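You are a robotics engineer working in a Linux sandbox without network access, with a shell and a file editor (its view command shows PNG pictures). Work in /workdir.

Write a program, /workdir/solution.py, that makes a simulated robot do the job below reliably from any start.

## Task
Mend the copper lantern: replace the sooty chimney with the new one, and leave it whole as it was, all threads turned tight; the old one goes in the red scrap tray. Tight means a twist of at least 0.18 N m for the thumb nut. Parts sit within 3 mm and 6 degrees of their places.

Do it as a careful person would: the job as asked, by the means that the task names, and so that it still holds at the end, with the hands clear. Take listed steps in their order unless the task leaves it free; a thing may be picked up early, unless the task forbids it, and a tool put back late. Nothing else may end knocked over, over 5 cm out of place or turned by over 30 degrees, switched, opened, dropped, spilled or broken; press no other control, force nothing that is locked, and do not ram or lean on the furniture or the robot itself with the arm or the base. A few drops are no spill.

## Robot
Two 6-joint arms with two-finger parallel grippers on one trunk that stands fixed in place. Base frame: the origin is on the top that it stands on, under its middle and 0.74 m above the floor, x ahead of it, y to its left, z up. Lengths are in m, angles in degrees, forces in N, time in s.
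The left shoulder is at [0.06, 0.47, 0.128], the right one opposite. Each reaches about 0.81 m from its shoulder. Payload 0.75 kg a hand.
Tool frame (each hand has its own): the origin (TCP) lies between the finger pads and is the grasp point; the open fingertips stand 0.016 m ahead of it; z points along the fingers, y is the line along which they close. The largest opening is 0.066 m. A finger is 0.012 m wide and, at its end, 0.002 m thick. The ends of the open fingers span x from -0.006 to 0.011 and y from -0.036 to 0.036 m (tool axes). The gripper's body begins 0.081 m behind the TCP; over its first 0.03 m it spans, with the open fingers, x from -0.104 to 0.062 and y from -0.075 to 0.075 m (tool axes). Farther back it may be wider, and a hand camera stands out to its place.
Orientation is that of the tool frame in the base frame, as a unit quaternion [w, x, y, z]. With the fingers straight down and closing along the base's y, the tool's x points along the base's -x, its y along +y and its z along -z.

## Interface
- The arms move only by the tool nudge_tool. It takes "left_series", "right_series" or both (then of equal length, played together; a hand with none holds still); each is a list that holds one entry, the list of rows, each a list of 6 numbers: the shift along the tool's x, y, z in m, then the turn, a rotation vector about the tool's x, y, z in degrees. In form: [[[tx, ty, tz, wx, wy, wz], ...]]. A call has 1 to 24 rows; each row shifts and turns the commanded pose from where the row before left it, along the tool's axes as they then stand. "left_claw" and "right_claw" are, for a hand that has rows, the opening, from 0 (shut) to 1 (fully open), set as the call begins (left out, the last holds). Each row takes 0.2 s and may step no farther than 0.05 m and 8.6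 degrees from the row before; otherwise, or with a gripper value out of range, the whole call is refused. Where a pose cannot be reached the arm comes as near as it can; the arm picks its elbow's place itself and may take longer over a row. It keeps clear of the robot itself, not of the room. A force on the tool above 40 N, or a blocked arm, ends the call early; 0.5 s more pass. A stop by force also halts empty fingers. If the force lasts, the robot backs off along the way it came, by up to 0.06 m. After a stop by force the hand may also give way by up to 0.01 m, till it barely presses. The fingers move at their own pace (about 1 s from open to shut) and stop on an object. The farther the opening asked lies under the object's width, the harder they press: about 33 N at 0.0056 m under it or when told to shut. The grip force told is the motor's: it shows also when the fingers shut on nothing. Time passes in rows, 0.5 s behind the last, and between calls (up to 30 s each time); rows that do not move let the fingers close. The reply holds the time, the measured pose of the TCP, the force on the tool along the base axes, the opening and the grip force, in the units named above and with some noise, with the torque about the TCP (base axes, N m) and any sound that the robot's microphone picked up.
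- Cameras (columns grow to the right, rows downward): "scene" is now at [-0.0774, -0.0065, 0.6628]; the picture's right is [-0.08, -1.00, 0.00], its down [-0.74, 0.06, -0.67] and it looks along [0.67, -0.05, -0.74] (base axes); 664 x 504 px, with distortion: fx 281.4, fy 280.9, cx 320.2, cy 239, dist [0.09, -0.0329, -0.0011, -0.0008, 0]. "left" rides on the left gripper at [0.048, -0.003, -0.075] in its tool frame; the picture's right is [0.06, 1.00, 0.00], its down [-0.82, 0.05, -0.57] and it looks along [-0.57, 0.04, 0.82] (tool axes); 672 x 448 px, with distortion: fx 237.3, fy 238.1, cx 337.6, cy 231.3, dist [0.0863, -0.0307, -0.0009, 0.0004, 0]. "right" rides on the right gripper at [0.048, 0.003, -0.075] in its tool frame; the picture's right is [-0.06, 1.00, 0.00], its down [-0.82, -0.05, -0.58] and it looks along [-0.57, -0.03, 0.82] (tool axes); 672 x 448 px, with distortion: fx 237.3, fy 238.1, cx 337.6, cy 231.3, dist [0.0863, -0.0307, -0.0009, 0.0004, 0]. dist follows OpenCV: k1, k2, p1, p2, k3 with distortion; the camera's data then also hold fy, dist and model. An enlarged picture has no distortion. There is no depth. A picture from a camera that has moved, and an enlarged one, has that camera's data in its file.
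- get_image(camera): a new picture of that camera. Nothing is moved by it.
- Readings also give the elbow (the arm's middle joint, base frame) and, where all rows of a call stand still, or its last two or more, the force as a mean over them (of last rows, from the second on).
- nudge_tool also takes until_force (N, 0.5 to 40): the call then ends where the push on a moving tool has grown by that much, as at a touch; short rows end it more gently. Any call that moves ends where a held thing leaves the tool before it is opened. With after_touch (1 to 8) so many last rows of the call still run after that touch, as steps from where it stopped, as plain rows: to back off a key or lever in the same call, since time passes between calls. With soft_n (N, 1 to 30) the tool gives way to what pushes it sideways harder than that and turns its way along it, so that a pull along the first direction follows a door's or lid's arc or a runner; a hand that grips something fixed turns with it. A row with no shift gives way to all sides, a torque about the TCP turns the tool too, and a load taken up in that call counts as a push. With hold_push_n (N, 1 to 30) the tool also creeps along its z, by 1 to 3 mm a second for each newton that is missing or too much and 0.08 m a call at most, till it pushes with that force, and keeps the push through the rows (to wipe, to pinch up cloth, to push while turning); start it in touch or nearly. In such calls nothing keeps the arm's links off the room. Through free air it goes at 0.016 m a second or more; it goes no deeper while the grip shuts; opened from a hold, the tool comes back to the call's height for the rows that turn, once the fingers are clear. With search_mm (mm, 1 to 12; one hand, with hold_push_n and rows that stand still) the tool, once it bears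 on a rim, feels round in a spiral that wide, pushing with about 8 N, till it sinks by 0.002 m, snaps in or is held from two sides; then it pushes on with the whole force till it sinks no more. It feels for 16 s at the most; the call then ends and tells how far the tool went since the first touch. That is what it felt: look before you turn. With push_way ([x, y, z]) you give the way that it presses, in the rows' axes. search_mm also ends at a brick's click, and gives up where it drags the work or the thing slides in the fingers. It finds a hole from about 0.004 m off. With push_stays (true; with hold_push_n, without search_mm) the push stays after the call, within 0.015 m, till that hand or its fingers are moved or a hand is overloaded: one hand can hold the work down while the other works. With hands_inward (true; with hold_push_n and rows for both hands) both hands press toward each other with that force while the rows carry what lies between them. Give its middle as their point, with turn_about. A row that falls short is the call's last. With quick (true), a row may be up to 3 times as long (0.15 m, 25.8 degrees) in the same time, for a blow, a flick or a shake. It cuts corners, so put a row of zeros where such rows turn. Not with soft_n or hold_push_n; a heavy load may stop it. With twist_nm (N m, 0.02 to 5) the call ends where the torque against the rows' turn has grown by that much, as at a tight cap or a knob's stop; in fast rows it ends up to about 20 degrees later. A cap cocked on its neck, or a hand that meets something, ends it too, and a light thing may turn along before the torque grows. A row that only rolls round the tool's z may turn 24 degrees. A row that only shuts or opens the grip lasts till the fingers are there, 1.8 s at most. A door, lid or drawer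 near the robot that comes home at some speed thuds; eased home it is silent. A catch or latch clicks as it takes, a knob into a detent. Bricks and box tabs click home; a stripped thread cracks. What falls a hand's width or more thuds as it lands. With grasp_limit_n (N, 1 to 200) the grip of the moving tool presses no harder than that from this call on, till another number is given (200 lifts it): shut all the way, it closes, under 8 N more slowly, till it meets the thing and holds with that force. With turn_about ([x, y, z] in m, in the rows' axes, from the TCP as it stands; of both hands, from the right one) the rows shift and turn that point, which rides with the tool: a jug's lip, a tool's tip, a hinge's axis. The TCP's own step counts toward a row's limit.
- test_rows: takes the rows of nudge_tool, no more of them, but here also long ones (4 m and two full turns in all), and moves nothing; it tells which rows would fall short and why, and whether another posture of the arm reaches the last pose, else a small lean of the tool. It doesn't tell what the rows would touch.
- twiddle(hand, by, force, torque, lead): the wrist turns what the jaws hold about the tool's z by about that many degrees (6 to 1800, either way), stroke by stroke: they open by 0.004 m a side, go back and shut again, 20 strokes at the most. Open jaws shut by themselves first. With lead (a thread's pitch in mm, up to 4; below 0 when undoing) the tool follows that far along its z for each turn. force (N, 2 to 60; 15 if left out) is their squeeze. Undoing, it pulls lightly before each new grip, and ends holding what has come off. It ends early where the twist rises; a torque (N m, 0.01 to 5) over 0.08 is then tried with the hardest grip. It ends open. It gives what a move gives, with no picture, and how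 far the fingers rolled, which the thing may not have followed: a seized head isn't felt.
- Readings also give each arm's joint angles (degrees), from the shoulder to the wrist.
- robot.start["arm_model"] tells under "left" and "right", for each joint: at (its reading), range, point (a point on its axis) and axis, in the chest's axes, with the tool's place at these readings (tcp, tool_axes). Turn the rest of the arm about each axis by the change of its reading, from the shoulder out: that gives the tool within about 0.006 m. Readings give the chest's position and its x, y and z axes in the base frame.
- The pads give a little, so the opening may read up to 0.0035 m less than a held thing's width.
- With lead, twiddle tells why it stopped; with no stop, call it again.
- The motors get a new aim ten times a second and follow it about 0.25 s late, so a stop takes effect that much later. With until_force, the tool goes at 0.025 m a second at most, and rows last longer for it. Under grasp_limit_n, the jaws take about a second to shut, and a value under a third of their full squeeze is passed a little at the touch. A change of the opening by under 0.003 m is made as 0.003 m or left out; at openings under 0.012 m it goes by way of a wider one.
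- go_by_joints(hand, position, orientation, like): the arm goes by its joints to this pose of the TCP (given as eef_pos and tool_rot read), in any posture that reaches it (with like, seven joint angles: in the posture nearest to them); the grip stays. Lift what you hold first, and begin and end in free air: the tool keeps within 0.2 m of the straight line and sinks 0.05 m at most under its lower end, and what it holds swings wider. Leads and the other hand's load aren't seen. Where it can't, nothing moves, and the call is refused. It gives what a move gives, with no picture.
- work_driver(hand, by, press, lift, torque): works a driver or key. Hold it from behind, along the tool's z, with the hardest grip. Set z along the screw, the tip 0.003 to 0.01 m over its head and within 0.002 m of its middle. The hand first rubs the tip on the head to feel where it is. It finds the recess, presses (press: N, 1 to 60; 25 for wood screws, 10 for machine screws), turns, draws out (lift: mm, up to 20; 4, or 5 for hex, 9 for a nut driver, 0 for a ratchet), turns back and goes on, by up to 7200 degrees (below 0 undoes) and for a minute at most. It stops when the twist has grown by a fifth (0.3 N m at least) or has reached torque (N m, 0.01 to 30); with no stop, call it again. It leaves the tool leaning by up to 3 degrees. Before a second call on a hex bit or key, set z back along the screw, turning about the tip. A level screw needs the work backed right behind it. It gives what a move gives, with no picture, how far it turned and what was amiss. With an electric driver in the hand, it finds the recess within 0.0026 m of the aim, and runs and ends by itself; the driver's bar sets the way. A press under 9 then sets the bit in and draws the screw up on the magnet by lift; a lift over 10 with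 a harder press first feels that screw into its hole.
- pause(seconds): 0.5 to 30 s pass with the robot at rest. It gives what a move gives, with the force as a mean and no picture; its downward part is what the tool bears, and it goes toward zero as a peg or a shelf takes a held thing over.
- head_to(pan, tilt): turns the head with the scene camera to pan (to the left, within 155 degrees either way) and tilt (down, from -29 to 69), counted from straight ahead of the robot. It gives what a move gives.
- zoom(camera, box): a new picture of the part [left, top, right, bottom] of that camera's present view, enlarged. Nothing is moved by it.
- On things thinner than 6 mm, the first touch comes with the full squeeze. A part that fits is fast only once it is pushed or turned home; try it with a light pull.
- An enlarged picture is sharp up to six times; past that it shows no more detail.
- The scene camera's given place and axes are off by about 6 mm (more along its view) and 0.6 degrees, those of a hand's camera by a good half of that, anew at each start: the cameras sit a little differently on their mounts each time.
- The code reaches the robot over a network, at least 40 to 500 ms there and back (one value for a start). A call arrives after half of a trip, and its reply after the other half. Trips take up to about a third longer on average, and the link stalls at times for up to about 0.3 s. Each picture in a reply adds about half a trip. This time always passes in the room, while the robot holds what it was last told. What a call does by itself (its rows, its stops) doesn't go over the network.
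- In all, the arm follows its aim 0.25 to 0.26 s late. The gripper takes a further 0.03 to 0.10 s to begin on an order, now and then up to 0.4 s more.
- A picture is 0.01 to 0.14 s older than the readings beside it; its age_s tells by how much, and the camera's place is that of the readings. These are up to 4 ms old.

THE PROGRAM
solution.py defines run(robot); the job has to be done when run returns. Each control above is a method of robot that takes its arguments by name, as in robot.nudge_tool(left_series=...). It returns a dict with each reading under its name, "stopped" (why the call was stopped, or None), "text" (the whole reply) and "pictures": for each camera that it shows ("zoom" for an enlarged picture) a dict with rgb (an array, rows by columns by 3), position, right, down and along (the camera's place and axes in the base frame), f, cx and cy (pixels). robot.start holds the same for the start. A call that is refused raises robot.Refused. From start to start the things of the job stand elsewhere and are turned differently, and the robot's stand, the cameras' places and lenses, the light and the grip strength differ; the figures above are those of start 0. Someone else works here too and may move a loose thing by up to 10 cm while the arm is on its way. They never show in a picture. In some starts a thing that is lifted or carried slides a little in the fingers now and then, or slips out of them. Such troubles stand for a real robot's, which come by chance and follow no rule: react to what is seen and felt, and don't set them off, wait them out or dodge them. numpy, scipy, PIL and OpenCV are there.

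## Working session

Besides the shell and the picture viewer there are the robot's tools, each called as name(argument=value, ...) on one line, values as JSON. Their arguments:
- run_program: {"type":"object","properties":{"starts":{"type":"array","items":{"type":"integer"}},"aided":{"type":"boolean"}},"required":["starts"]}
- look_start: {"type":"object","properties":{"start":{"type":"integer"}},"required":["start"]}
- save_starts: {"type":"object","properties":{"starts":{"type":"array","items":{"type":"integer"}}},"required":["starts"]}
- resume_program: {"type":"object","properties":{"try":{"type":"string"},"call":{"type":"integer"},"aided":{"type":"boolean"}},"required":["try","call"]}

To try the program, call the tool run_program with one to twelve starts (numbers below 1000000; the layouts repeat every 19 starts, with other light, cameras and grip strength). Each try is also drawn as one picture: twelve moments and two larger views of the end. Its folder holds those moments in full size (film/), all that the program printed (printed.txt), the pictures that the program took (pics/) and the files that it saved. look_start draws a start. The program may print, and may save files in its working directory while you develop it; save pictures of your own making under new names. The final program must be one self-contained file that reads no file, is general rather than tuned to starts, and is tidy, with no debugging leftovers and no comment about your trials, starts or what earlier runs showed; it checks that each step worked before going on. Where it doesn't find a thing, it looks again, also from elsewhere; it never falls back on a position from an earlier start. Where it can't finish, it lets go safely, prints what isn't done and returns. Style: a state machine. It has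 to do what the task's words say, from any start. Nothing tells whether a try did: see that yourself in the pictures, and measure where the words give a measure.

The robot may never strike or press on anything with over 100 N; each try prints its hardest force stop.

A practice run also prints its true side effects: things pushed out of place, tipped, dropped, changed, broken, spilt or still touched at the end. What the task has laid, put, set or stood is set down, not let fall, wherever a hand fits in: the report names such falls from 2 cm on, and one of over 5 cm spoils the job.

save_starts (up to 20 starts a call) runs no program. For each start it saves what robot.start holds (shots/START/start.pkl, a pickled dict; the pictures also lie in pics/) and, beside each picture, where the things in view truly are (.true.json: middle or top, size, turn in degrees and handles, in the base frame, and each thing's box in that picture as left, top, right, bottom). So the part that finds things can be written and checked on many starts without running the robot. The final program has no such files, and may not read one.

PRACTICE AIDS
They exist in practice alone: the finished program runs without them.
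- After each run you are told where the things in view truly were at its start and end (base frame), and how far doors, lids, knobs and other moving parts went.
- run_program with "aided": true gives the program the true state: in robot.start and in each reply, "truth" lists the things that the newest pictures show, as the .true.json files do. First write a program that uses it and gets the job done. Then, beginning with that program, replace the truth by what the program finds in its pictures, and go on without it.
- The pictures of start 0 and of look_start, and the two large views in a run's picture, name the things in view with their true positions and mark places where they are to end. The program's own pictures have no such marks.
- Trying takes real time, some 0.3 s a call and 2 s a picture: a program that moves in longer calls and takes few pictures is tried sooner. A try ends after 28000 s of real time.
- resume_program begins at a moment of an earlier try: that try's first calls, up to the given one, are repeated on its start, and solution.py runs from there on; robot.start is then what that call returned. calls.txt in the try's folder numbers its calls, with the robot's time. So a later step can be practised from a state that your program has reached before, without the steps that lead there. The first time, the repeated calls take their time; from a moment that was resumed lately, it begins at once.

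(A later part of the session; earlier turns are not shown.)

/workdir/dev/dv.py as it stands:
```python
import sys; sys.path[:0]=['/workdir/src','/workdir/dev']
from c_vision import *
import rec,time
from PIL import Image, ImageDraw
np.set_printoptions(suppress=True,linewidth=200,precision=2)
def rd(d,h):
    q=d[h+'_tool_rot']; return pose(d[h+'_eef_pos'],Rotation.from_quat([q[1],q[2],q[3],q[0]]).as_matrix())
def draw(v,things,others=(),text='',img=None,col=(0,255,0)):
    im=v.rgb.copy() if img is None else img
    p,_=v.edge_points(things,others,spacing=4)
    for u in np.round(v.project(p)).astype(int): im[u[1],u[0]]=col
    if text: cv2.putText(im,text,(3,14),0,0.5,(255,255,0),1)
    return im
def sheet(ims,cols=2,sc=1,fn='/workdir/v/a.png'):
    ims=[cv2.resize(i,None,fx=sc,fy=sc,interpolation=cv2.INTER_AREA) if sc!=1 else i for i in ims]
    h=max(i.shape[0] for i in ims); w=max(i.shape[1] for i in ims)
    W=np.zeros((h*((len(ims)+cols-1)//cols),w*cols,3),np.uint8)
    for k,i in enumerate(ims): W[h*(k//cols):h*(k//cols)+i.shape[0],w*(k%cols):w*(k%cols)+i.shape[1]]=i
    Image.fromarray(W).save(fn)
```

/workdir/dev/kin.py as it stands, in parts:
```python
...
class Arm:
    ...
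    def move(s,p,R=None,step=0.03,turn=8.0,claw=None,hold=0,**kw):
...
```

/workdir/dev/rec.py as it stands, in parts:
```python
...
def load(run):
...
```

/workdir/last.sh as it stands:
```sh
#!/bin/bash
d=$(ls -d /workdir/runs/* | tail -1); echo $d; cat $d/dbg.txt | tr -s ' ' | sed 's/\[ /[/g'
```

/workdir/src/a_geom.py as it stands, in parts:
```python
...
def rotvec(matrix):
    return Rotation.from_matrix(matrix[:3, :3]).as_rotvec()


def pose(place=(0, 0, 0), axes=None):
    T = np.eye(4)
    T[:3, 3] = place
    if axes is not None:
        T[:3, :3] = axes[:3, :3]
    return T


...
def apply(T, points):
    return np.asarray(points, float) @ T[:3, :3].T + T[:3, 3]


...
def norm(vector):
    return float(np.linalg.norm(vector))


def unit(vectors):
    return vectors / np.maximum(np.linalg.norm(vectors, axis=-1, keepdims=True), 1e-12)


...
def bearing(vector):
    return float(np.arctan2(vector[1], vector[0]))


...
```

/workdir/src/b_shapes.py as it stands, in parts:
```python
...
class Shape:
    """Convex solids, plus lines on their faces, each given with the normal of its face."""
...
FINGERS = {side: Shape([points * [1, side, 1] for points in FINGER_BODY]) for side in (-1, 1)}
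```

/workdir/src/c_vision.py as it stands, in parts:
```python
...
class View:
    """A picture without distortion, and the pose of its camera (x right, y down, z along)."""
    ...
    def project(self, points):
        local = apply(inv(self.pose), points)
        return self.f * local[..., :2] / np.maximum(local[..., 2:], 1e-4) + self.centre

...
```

```bash
cd /workdir && ./last.sh | cut -c1-200
```

```text
/workdir/runs/013_start0
start # 25 t 37.8 tool [254.1 -71.1 199.6] lag [0.2 0.8 0.1 -0.7 -0. -0.5] F [1.4 3.8 1.4] [-0.09, -0.01, 0.05] w 38.4 0.0 []
[64.28 17.45 72.1 -1.71 90.77 124. ]
locate 5 0.66 [-4.62 0.2 -0.33] [1.69 1.05 0.85] tool [254.57 -71.22 199.4 ]
 part near 0.92 [-50.69 -0.17 167.59] axis [-0.2 -0.1] yaw 104.2
shut # 29 t 43.2 tool [253.8 -71.3 198.9] lag [0.2 1. -0. -0.6 0.4 0.2] F [0.3 0.2 0. ] [-0.06, 0.02, 0.0] w 24.5 32.6 []
rolled 0 0 # 30 t 44.6 tool [253.8 -71.2 198.8] lag [0.2 1. -0. -0.6 0.4 -0.1] F [1.5 3.8 1.5] [0.01, 0.09, 0.12] w 24.5 32.6 []
rolled 0 1 # 31 t 45.9 tool [253.8 -71.1 198.8] lag [0.3 1. 0. -0.7 0.3 -0.4] F [-0.2 1. -0.2] [0.11, -0.05, 0.12] w 24.5 33.1 []
rolled 0 2 # 32 t 47.3 tool [253.6 -71. 198.7] lag [0.2 1. 0. -0.6 0.3 -0.5] F [-0.3 1. -0.3] [0.11, -0.11, 0.13] w 24.5 33.1 []
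rolled 0 3 # 33 t 48.8 tool [253.6 -70.9 198.7] lag [0.3 1. 0. -0.7 0.3 -0.4] F [-1.5 -3.7 -0.3] [0.26, -0.17, 0.06] w 24.5 32.6 []
rolled 0 4 # 34 t 50.3 tool [253.7 -70.9 198.7] lag [0.2 1. 0. -0.6 0.3 -0.5] F [-2.7 -3.8 -0.1] [0.23, -0.2, 0.1] w 24.5 33.2 []
rolled 0 5 # 35 t 51.6 tool [253.7 -71. 198.7] lag [0.3 1. 0. -0.7 0.3 -0.4] F [-2.3 -2.9 -1.5] [0.15, -0.22, 0.11] w 24.1 32.7 []
rolled 0 6 # 36 t 53.0 tool [253.8 -71. 198.6] lag [0.3 1. 0. -0.7 0.3 -0.4] F [0.1 0.7 0.2] [-0.03, -0.18, 0.12] w 24.1 32.5 []
rolled 0 7 # 37 t 54.5 tool [253.8 -71. 198.6] lag [0.3 1. 0. -0.7 0.3 -0.4] F [0.6 1.6 -0.4] [-0.05, -0.23, 0.12] w 24.1 33.7 []
rolled 0 8 # 38 t 56.0 tool [253.8 -71. 198.5] lag [0.3 1. 0. -0.7 0.3 -0.4] F [0.6 -0.4 -0.3] [0.07, -0.06, 0.11] w 24.1 33.2 []
rolled 0 9 # 39 t 57.6 tool [253.8 -71. 198.5] lag [0.2 1. 0. -0.6 0.3 -0.4] F [0. -0.5 0.4] [0.12, -0.1, 0.13] w 24.1 32.8 []
rolled 0 10 # 40 t 59.0 tool [253.8 -71.1 198.4] lag [0.2 1. 0. -0.6 0.3 -0.3] F [1.9 1.1 0. ] [0.01, -0.04, 0.08] w 24.1 32.9 []
rolled 0 11 # 41 t 60.3 tool [253.8 -71.1 198.4] lag [0.2 1. 0. -0.5 0.3 -0.5] F [0.1 -0.2 -0.4] [0.18, -0.17, 0.1] w 24.1 32.7 []
rolled 0 12 # 42 t 61.7 tool [253.8 -71.1 198.4] lag [0.2 1. 0. -0.6 0.3 -0.5] F [1. 0.9 -0.2] [0.23, -0.18, 0.13] w 24.1 33.4 []
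rolled 0 13 # 43 t 63.1 tool [253.8 -71. 198.3] lag [0.2 1. 0.1 -0.6 0.2 -0.5] F [-0.6 0.8 -0.2] [0.06, -0.23, 0.13] w 24.1 32.9 []
rolled 0 14 # 44 t 64.6 tool [253.8 -71.1 198.3] lag [0.2 1. 0.1 -0.6 0.2 -0.5] F [-0.3 -0.2 -0.2] [0.16, -0.29, 0.15] w 24.1 31.8 []
locate 6 0.65 [-4.8 -0.15 -0.98] [1.67 1.11 0.75] tool [254.28 -70.23 197.86]
 part near 0.92 [-50.75 -0.14 165.97] axis [-0.13 -0.09] yaw 109.1
shut # 49 t 71.2 tool [253.9 -71.4 197.9] lag [0.2 0.9 0.1 -0.8 0.3 0.2] F [0.7 0.7 0.7] [-0.02, -0.06, 0.02] w 24.1 32.9 []
rolled 1 0 # 50 t 72.5 tool [254. -71.4 197.9] lag [0.1 0.9 0.1 -0.7 0.3 -0.4] F [0.5 -1.3 0. ] [0.08, -0.1, 0.1] w 24.1 33.4 []
rolled 1 1 # 51 t 73.9 tool [254. -71.5 197.9] lag [0.1 0.9 0.1 -0.7 0.3 -0.4] F [1.3 1.5 0.2] [0.09, 0.01, 0.12] w 24.1 33.0 []
rolled 1 2 # 52 t 75.3 tool [253.9 -71.5 197.8] lag [0.1 0.9 0.2 -0.6 0.3 -0.5] F [-0.5 -1. -0.2] [0.17, -0.1, 0.08] w 24.1 32.6 []
rolled 1 3 # 53 t 76.8 tool [253.8 -71.5 197.8] lag [0.1 0.9 0.2 -0.7 0.3 -0.3] F [-0.1 -0.9 1.1] [0.24, -0.19, 0.15] w 24.1 33.5 []
rolled 1 4 # 54 t 78.1 tool [253.7 -71.5 197.8] lag [0.2 0.9 0.1 -0.7 0.4 -0.4] F [-0.5 -1.9 0.1] [0.13, -0.31, 0.09] w 24.1 32.2 []
rolled 1 5 # 55 t 79.5 tool [253.6 -71.5 197.7] lag [0.2 0.9 0.1 -0.7 0.4 -0.5] F [-0.4 -0.6 -0.6] [0.08, -0.3, 0.14] w 24.1 32.9 []
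rolled 1 6 # 56 t 80.9 tool [253.5 -71.5 197.6] lag [0.1 0.9 0.2 -0.6 0.4 -0.5] F [-0.8 -1.1 0.3] [0.05, -0.23, 0.09] w 24.1 33.4 []
rolled 1 7 # 57 t 82.3 tool [253.4 -71.4 197.6] lag [0.2 0.9 0.2 -0.6 0.4 -0.3] F [-0.7 -1.5 0.7] [0.01, -0.16, 0.1] w 24.1 32.5 []
rolled 1 8 # 58 t 83.7 tool [253.4 -71.3 197.5] lag [0.2 0.9 0.2 -0.6 0.3 -0.4] F [-0.3 -1.7 0.3] [0.0, -0.06, 0.1] w 24.1 33.2 []
rolled 1 9 # 59 t 85.0 tool [253.3 -71.2 197.5] lag [0.2 0.9 0.2 -0.6 0.3 -0.4] F [0.1 -0.3 0.5] [0.01, -0.05, 0.11] w 24.1 33.2 []
rolled 1 10 # 60 t 86.4 tool [253.3 -71.3 197.5] lag [0.2 0.9 0.2 -0.6 0.3 -0.5] F [-0.1 -2.2 0.7] [0.17, -0.12, 0.14] w 24.1 33.5 []
rolled 1 11 # 61 t 87.8 tool [253.3 -71. 197.5] lag [0.2 0.9 0.2 -0.5 0.2 -0.4] F [-0.2 -0.6 0.4] [0.13, -0.16, 0.11] w 24.1 33.1 []
rolled 1 12 # 62 t 89.2 tool [253.4 -71. 197.5] lag [0.2 0.9 0.2 -0.6 0.2 -0.6] F [-2.4 -5.9 -1.5] [0.31, -0.2, 0.16] w 24.1 32.6 []
rolled 1 13 # 63 t 90.5 tool [253.4 -70.9 197.5] lag [0.2 0.9 0.2 -0.6 0.2 -0.4] F [-0.8 -2.7 -0.8] [0.25, -0.28, 0.16] w 24.1 32.7 []
rolled 1 14 # 64 t 91.9 tool [253.5 -70.8 197.3] lag [0.2 1. 0.1 -0.6 0.2 -0.7] F [0. -0.4 0.5] [0.0, -0.15, 0.2] w 24.1 32.6 []
locate 7 0.65 [-4.65 -0.54 -0.72] [1.7 1. 0.79] tool [254.49 -70.78 198.16]
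 part near 0.93 [-50.91 -0.16 165.29] axis [-0.08 -0.07] yaw 111.4
shut # 71 t 100.5 tool [254.2 -70.9 197.7] lag [0.2 0.9 0.1 -0.6 0.2 0.2] F [-1.1 -2.6 0. ] [0.17, 0.02, 0.02] w 24.1 33.6 []
rolled 2 0 # 72 t 102.0 tool [254.2 -71.1 197.6] lag [0.2 0.9 0.1 -0.6 0.3 -0.6] F [0.7 0. -0.2] [0.11, -0.09, 0.33] w 24.1 32.6 []
rolled 2 1 # 73 t 103.4 tool [254.4 -71.2 197.6] lag [0.2 0.9 0.1 -0.7 0.3 -1. ] F [1.4 -1. 0.7] [-0.05, 0.02, 0.45] w 24.1 32.9 []
rolled 2 2 # 74 t 104.8 tool [257.2 -73. 197.6] lag [-0.1 0.9 0.1 -1. 0.4 -0.4] F [0.8 -2.4 0.8] [0.07, -0.01, 0.2] w 23.8 33.1 []
rolled 2 3 # 75 t 106.2 tool [257.7 -75.1 198.1] lag [-0.1 0.8 0.1 -1.3 0.9 -0.2] F [0.3 -3.6 4. ] [-0.05, -0.03, 0.1] w 21.8 32.8 []
rolled 2 4 # 76 t 107.5 tool [250.6 -71.4 197.8] lag [0.6 0.9 0.1 -0.5 0.9 -0.4] F [-2.6 -3.4 3.4] [0.07, -0.01, 0.21] w 19.7 32.8 []
rolled 2 5 # 77 t 108.9 tool [244.9 -69. 198.6] lag [1.2 0.8 0.1 -0.1 0.9 -0.4] F [-4.7 -3.4 1.2] [0.03, -0.15, 0.08] w 15.0 32.9 []
rolled 2 6 # 78 t 110.7 tool [243.3 -70.4 200.8] lag [1.2 0.4 0.3 0.1 1.2 -0.3] F [-0.3 0.3 1.3] [0.01, -0.1, -0.07] w 0.0 24.8 stopped in row 4 (right hand): the held thing left the tool; the command
time: 110.7
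left_eef_pos: [0.244, 0.4056, 0.3611]
left_tool_rot: [0.008, -0.001, 1.0, -0.009]
left_contact_force: [1.0, -0.3, -0.9]
left_wrist_torque: [0.0, 0.01, 0.02]
left_grip_width: 0.066
left_gripper_force: 0.1
left_joint angles: [18.5, -25.7, 0.0, 88.6, 0.9, 115.9, 18.9]
left_elbow: [-0.012, 0.4942, 0.424]
right_eef_pos: [0.2479, -0.0699, 0.2015]
right_tool_rot: [-0.006, -0.614, 0.789, -0.012]
right_contact_force: [-0.3, 0.3, 1.3]
right_wrist_torque: [0.01, -0.1, -0.07]
right_grip_width: 0.0
right_gripper_force: 24.8
right_joint angles: [65.3, 17.4, 0.0, 71.7, -1.0, 92.2, -10.5]
right_elbow: [0.121, -0.337, 0.3959]
right joints allow a turn about the tool's z of: [180.0, -160.0]
chest position: [0.0001, 0.0, 0.1282]
chest axes: [[1.0, 0.0, 0.0], [0.0, 1.0, 0.0], [0.0, 0.0, 1.0]]
head pan, tilt: [-4.5, 47.8]
stopped in row 4 (right hand): the held thing left the tool; the commanded pose is now the measured one
relaxed # 81 t 111.9 tool [235.4 -70.2 200.7] lag [0.9 0.9 0.2 -0.1 1.1 -0.2] F [1.1 3. 0.2] [0.05, -0.05, -0.06] w 0.0 24.7 []
open # 82 t 112.8 tool [228.2 -69.1 200.7] lag [0.8 0.9 0.1 0.1 0.9 -0.5] F [2.9 5. 0.4] [0.04, -0.01, -0.02] w 38.1 0.0 []
```

```bash
cd /workdir && cat > src/d_arm.py <<'E'
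from c_vision import *
# ----------------------------------------------------------------------------
# The arms
# ----------------------------------------------------------------------------

JOINTS = [0, 1, 3, 4, 5, 6]
WIDEST = 66 * MM
LEAST_ELBOW = 20 * DEG


class Trouble(Exception):
    """A step did not work out."""


class Chain:
    """The kinematics of one arm."""

    def __init__(self, start, name):
        model, chest = start["arm_model"][name], np.array(start["chest position"])
        self.rest = np.radians(model["at"])[JOINTS]
        self.low, self.high = (np.radians(model["range"])[JOINTS] + [2 * DEG, -2 * DEG]).T
        self.low[2] = LEAST_ELBOW
        self.points = np.array(model["point"])[JOINTS] + chest
        self.axes = unit(np.array(model["axis"])[JOINTS])
        self.tool = pose(model["tcp"] + chest, Rotation.from_matrix(np.array(model["tool_axes"]).T).as_matrix())
        self.shoulder, elbow, wrist = self.points[[1, 2, 4]]
        self.lengths = norm(elbow - self.shoulder), norm(wrist - elbow)
        self.wrist = apply(inv(self.tool), wrist)
        self.zero = self.rest[:3] - self.angles_to(wrist)

    def angles_to(self, wrist):
        way, (a, b) = wrist - self.shoulder, self.lengths
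        d = norm(way)
        return np.array([self.axes[0, 2] * bearing(way),
                         np.arccos(way[2] / d) - np.arccos((a * a + d * d - b * b) / (2 * a * d)),
                         np.arccos((d * d - a * a - b * b) / (2 * a * b))])

    def links(self, joints):
        """The tool's pose, and a point on each joint's axis and its direction."""
        T, points, axes = np.eye(4), [], []
        for point, axis, angle in zip(self.points, self.axes, joints - self.rest):
            points.append(apply(T, point))
            axes.append(T[:3, :3] @ axis)
            turn = rot(axis * angle)
            T = T @ pose(point - turn @ point, turn)
        return T @ self.tool, np.array(points), np.array(axes)

    def forward(self, joints):
        return self.links(joints)[0]

    def jacobian(self, joints):
        T, points, axes = self.links(joints)
        return np.vstack([np.cross(axes, T[:3, 3] - points).T, axes.T])

    def spare_reach(self, target):
        return sum(self.lengths) - norm(apply(target, self.wrist) - self.shoulder)

    def inverse(self, target):
        """The joints that reach the target, elbow up, or None."""
        if not 0 < self.spare_reach(target) < 0.45:
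            return None
        joints = np.r_[self.zero + self.angles_to(apply(target, self.wrist)), 0, 0, 0]
        straight, _, axes = self.links(joints)
        signs = np.sign(np.einsum("ij,ji->i", axes[3:], straight[:3, [2, 1, 2]]))
        joints[3:] = signs * Rotation.from_matrix(straight[:3, :3].T @ target[:3, :3]).as_euler("ZYZ")
        joints += np.linalg.lstsq(self.jacobian(joints), gap(self.forward(joints), target), rcond=1e-3)[0]
        return joints if np.all((joints > self.low) & (joints < self.high)) else None


class Arm:
    """Drives one arm. Each joint rests within its play of aim + sag; both are learnt as it moves."""

    def __init__(self, robot, name):
        self.robot, self.name = robot, name
        self.chain = Chain(robot.start, name)
        self.take(robot.start)
        self.aim = self.joints.copy()
        self.sag = np.radians([0, 0.9, -0.3, 0, 0.2, 0])
        self.play = np.radians([0.3, 0.5, 0.25, 0.1, 0.1, 0.25])
        self.rise, self.skew = 0.0, np.eye(3)

    def take(self, reply):
        self.reply = reply
        joints = np.radians(reply[self.name + "_joint angles"])[JOINTS]
        miss = reply[self.name + "_eef_pos"] - self.chain.forward(joints)[:3, 3]
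        rate = self.chain.jacobian(joints)[:3]
        self.joints = joints + rate.T @ np.linalg.solve(rate @ rate.T + 0.005 * np.eye(3), miss)
        self.read = self.chain.forward(self.joints)
        self.width = reply[self.name + "_grip_width"]
        self.force = np.array(reply[self.name + "_contact_force"])
        self.torque = np.array(reply[self.name + "_wrist_torque"])

    @property
    def tool(self):
        """The tool's pose as read, with the errors in height and tilt that the camera has shown taken out."""
        return pose(self.read[:3, 3] + self.rise * UP, self.skew @ self.read[:3, :3])

    def as_read(self, tool):
        return pose(tool[:3, 3] - self.rise * UP, self.skew.T @ tool[:3, :3])

    def joints_for(self, tool):
        joints = self.chain.inverse(self.as_read(tool))
        if joints is None:
            raise Trouble("a pose is out of reach")
        return joints

    def send(self, aims, opening=None, **options):
        """Commands these joint angles, one row each."""
        if opening is not None:
            options[self.name + "_claw"] = float(np.clip(opening / WIDEST, 0, 1))
        for first in range(0, len(aims), 24):
            batch = [self.aim] + list(aims[first:first + 24])
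            poses = [self.chain.forward(joints) for joints in batch]
            steps = [inv(a) @ b for a, b in zip(poses, poses[1:])]
            options[self.name + "_series"] = [[np.r_[step[:3, 3], rotvec(step) / DEG].tolist() for step in steps]]
            self.take(self.robot.nudge_tool(**options))
            self.aim = batch[-1]
            if self.reply["stopped"]:
                self.aim = self.joints.copy()
                raise Trouble(self.reply["stopped"])

    def learn(self, before):
        moved, lag = self.joints - before, self.joints - self.aim
        share = 0.0 if abs(moved).max() > 5 * DEG else 0.35
        for j in range(6):
            way = np.sign(moved[j]) if abs(moved[j]) > 0.12 * DEG else np.sign(self.sag[j] - lag[j])
            extra = way * (self.sag[j] - lag[j]) - self.play[j]
            if abs(moved[j]) > 0.12 * DEG or extra > 0:
                self.sag[j] -= 0.7 * (1 - share) * way * extra
                self.play[j] = np.clip(self.play[j] + 0.7 * share * extra, 0, 2 * DEG)

    def follow(self, track, **options):
        """Leads the joints along a track of close postures, each aimed at from the far side of its play."""
        before = last = self.joints
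        aims = [self.aim]
        for joints in track:
            way = np.sign(joints - last)
            aims.append(np.where(abs(joints - last) > 1e-6, joints - self.sag + way * self.play, aims[-1]))
            last = joints
        self.send(aims[1:], **options)
        self.learn(before)

    def sweep(self, joints, speed=0.035, **options):
        """Goes to a posture, all joints together."""
        way = joints - self.joints
        rates = [self.chain.jacobian(self.joints + part * way) @ way for part in np.linspace(0, 1, 5)]
        rows = max(max(norm(rate[:3]) / speed, norm(rate[3:]) / (6.5 * DEG)) for rate in rates)
        self.follow([self.joints + part * way for part in eased(rows)], **options)

    def glide(self, target, speed=0.012, **options):
        """Goes to a pose in a straight line."""
        start = self.tool
        way = gap(start, target)
        rows = max(norm(way[:3]) / speed, norm(way[3:]) / (5 * DEG))
        self.follow([self.joints_for(pose(start[:3, 3] + part * way[:3], rot(part * way[3:]) @ start[:3, :3]))
                     for part in eased(rows)], **options)

    def inch(self, target):
        """One small move toward the target, leaving alone the joints that need not move."""
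        weights = np.array([1 / (0.2 * MM)] * 2 + [1 / (0.4 * MM)] + [1 / (0.5 * DEG)] * 3)
        jacobian = weights[:, None] * self.chain.jacobian(self.joints)
        miss = weights * gap(self.read, self.as_read(target))
        free = np.ones(6, bool)
        for _ in range(2):
            step, part = np.zeros(6), jacobian[:, free]
            step[free] = np.linalg.solve(part.T @ part + np.eye(free.sum()) / (1.5 * DEG) ** 2, part.T @ miss)
            free &= np.abs(step) > 0.03 * DEG
        aim = np.where(step != 0, self.joints + step - self.sag + np.sign(step) * self.play, self.aim)
        self.send([self.aim + 0.7 * (aim - self.aim), aim])

    def settle(self, target, across=0.6 * MM, along=1.0 * MM, tries=8):
        """Closes in on a pose in free air, to within these distances across and along the vertical."""
        for _ in range(tries):
            miss = gap(self.tool, target)
            if norm(miss[:2]) < across and abs(miss[2]) < along and norm(miss[3:]) < 0.8 * DEG:
                return
            before = self.joints
            if norm(miss[:3]) > 6 * MM or norm(miss[3:]) > 3 * DEG:
                self.glide(target)
            else:
                self.inch(target)
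                self.learn(before)

    def relax(self, rows=2, **options):
        """Stays, with each joint's aim in the middle of its play so that the tool presses on nothing."""
        self.send([self.joints - self.sag] * rows, **options)

    def roll(self, angle, rate=20 * DEG, **options):
        count = int(np.ceil(abs(angle) / rate))
        self.send([self.aim + np.eye(6)[5] * angle * (k + 1) / count for k in range(count)], **options)


def eased(rows):
    """Shares of a way that takes about that many rows at full speed, starting and ending gently."""
    speeds = np.r_[0.4, np.ones(max(int(np.ceil(rows - 1)), 0)), 0.5, 0.15]
    return np.cumsum(speeds) / speeds.sum()
E
cat > t.py <<'E'
import sys,pickle; sys.path[:0]=['src','dev']
from d_arm import *
from dv import *
def box(x0,x1,y,z0,z1): return np.array([[x,s*y,z] for x in (x0,x1) for s in (-1,1) for z in (z0,z1)],float)
BODY=Shape([box(-36,36,75,-111,-81),box(-104,0,30,-135,-81),box(30,64,16,-110,-68),box(-32,32,32,-225,-111)],clear=True)
ims=[]
for s,n in ((0,'right'),(0,'left'),(7,'right'),(8,'right'),(4,'left'),(8,'left')):
    d=pickle.load(open(f'shots/{s}/start.pkl','rb')); v=View(d['pictures']['scene']); c=Chain(d,n)
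    q=np.radians(d[n+'_joint angles'])[JOINTS]; T,P,_=c.links(q)
    print(abs(c.inverse(T)-q).max(), c.lengths,c.wrist)
    u=v.project(P[4]+[0,0,-0.04]); k=3
    v.rgb=cv2.resize(v.rgb,None,fx=k,fy=k,interpolation=cv2.INTER_CUBIC); v.f*=k; v.centre=(v.centre+.5)*k-.5; v.size=v.size*k
    v.rgb=(255*(v.rgb/255.)**0.6).astype(np.uint8)
    z=unit(P[4]-P[2]); y=unit(np.cross(UP,z)); F=pose(P[2],np.array([np.cross(y,z),y,z]).T)
    im=draw(v,[(BODY,T),(Shape([box(-25,25,25,0,300)],clear=True),F)]+[(FINGERS[j],T@pose([0,j*0.033,0])) for j in (-1,1)])
    im=np.pad(im,((400,400),(400,400),(0,0))); a,b=(u*k+400).astype(int); ims.append(im[b-250:b+300,a-280:a+280])
sheet(ims,3)
E
python3 t.py
```

```text
2.5748639959077835e-07 (0.30588339281497456, 0.2999860496756474) [-0.   0.  -0.2]
5.17620080686676e-07 (0.30582944593351374, 0.3000382308973308) [-0.  -0.  -0.2]
4.0870918716073845e-07 (0.3058640384223029, 0.30003143168674845) [-0.  -0.  -0.2]
4.4271856636246554e-07 (0.30591131067680377, 0.3000372310230848) [-0.  -0.  -0.2]
2.868648603104873e-07 (0.30582434500869937, 0.30006249349093933) [-0.   0.  -0.2]
5.422925513087762e-07 (0.30584357112746374, 0.2999836328868627) [-0.   0.  -0.2]
```

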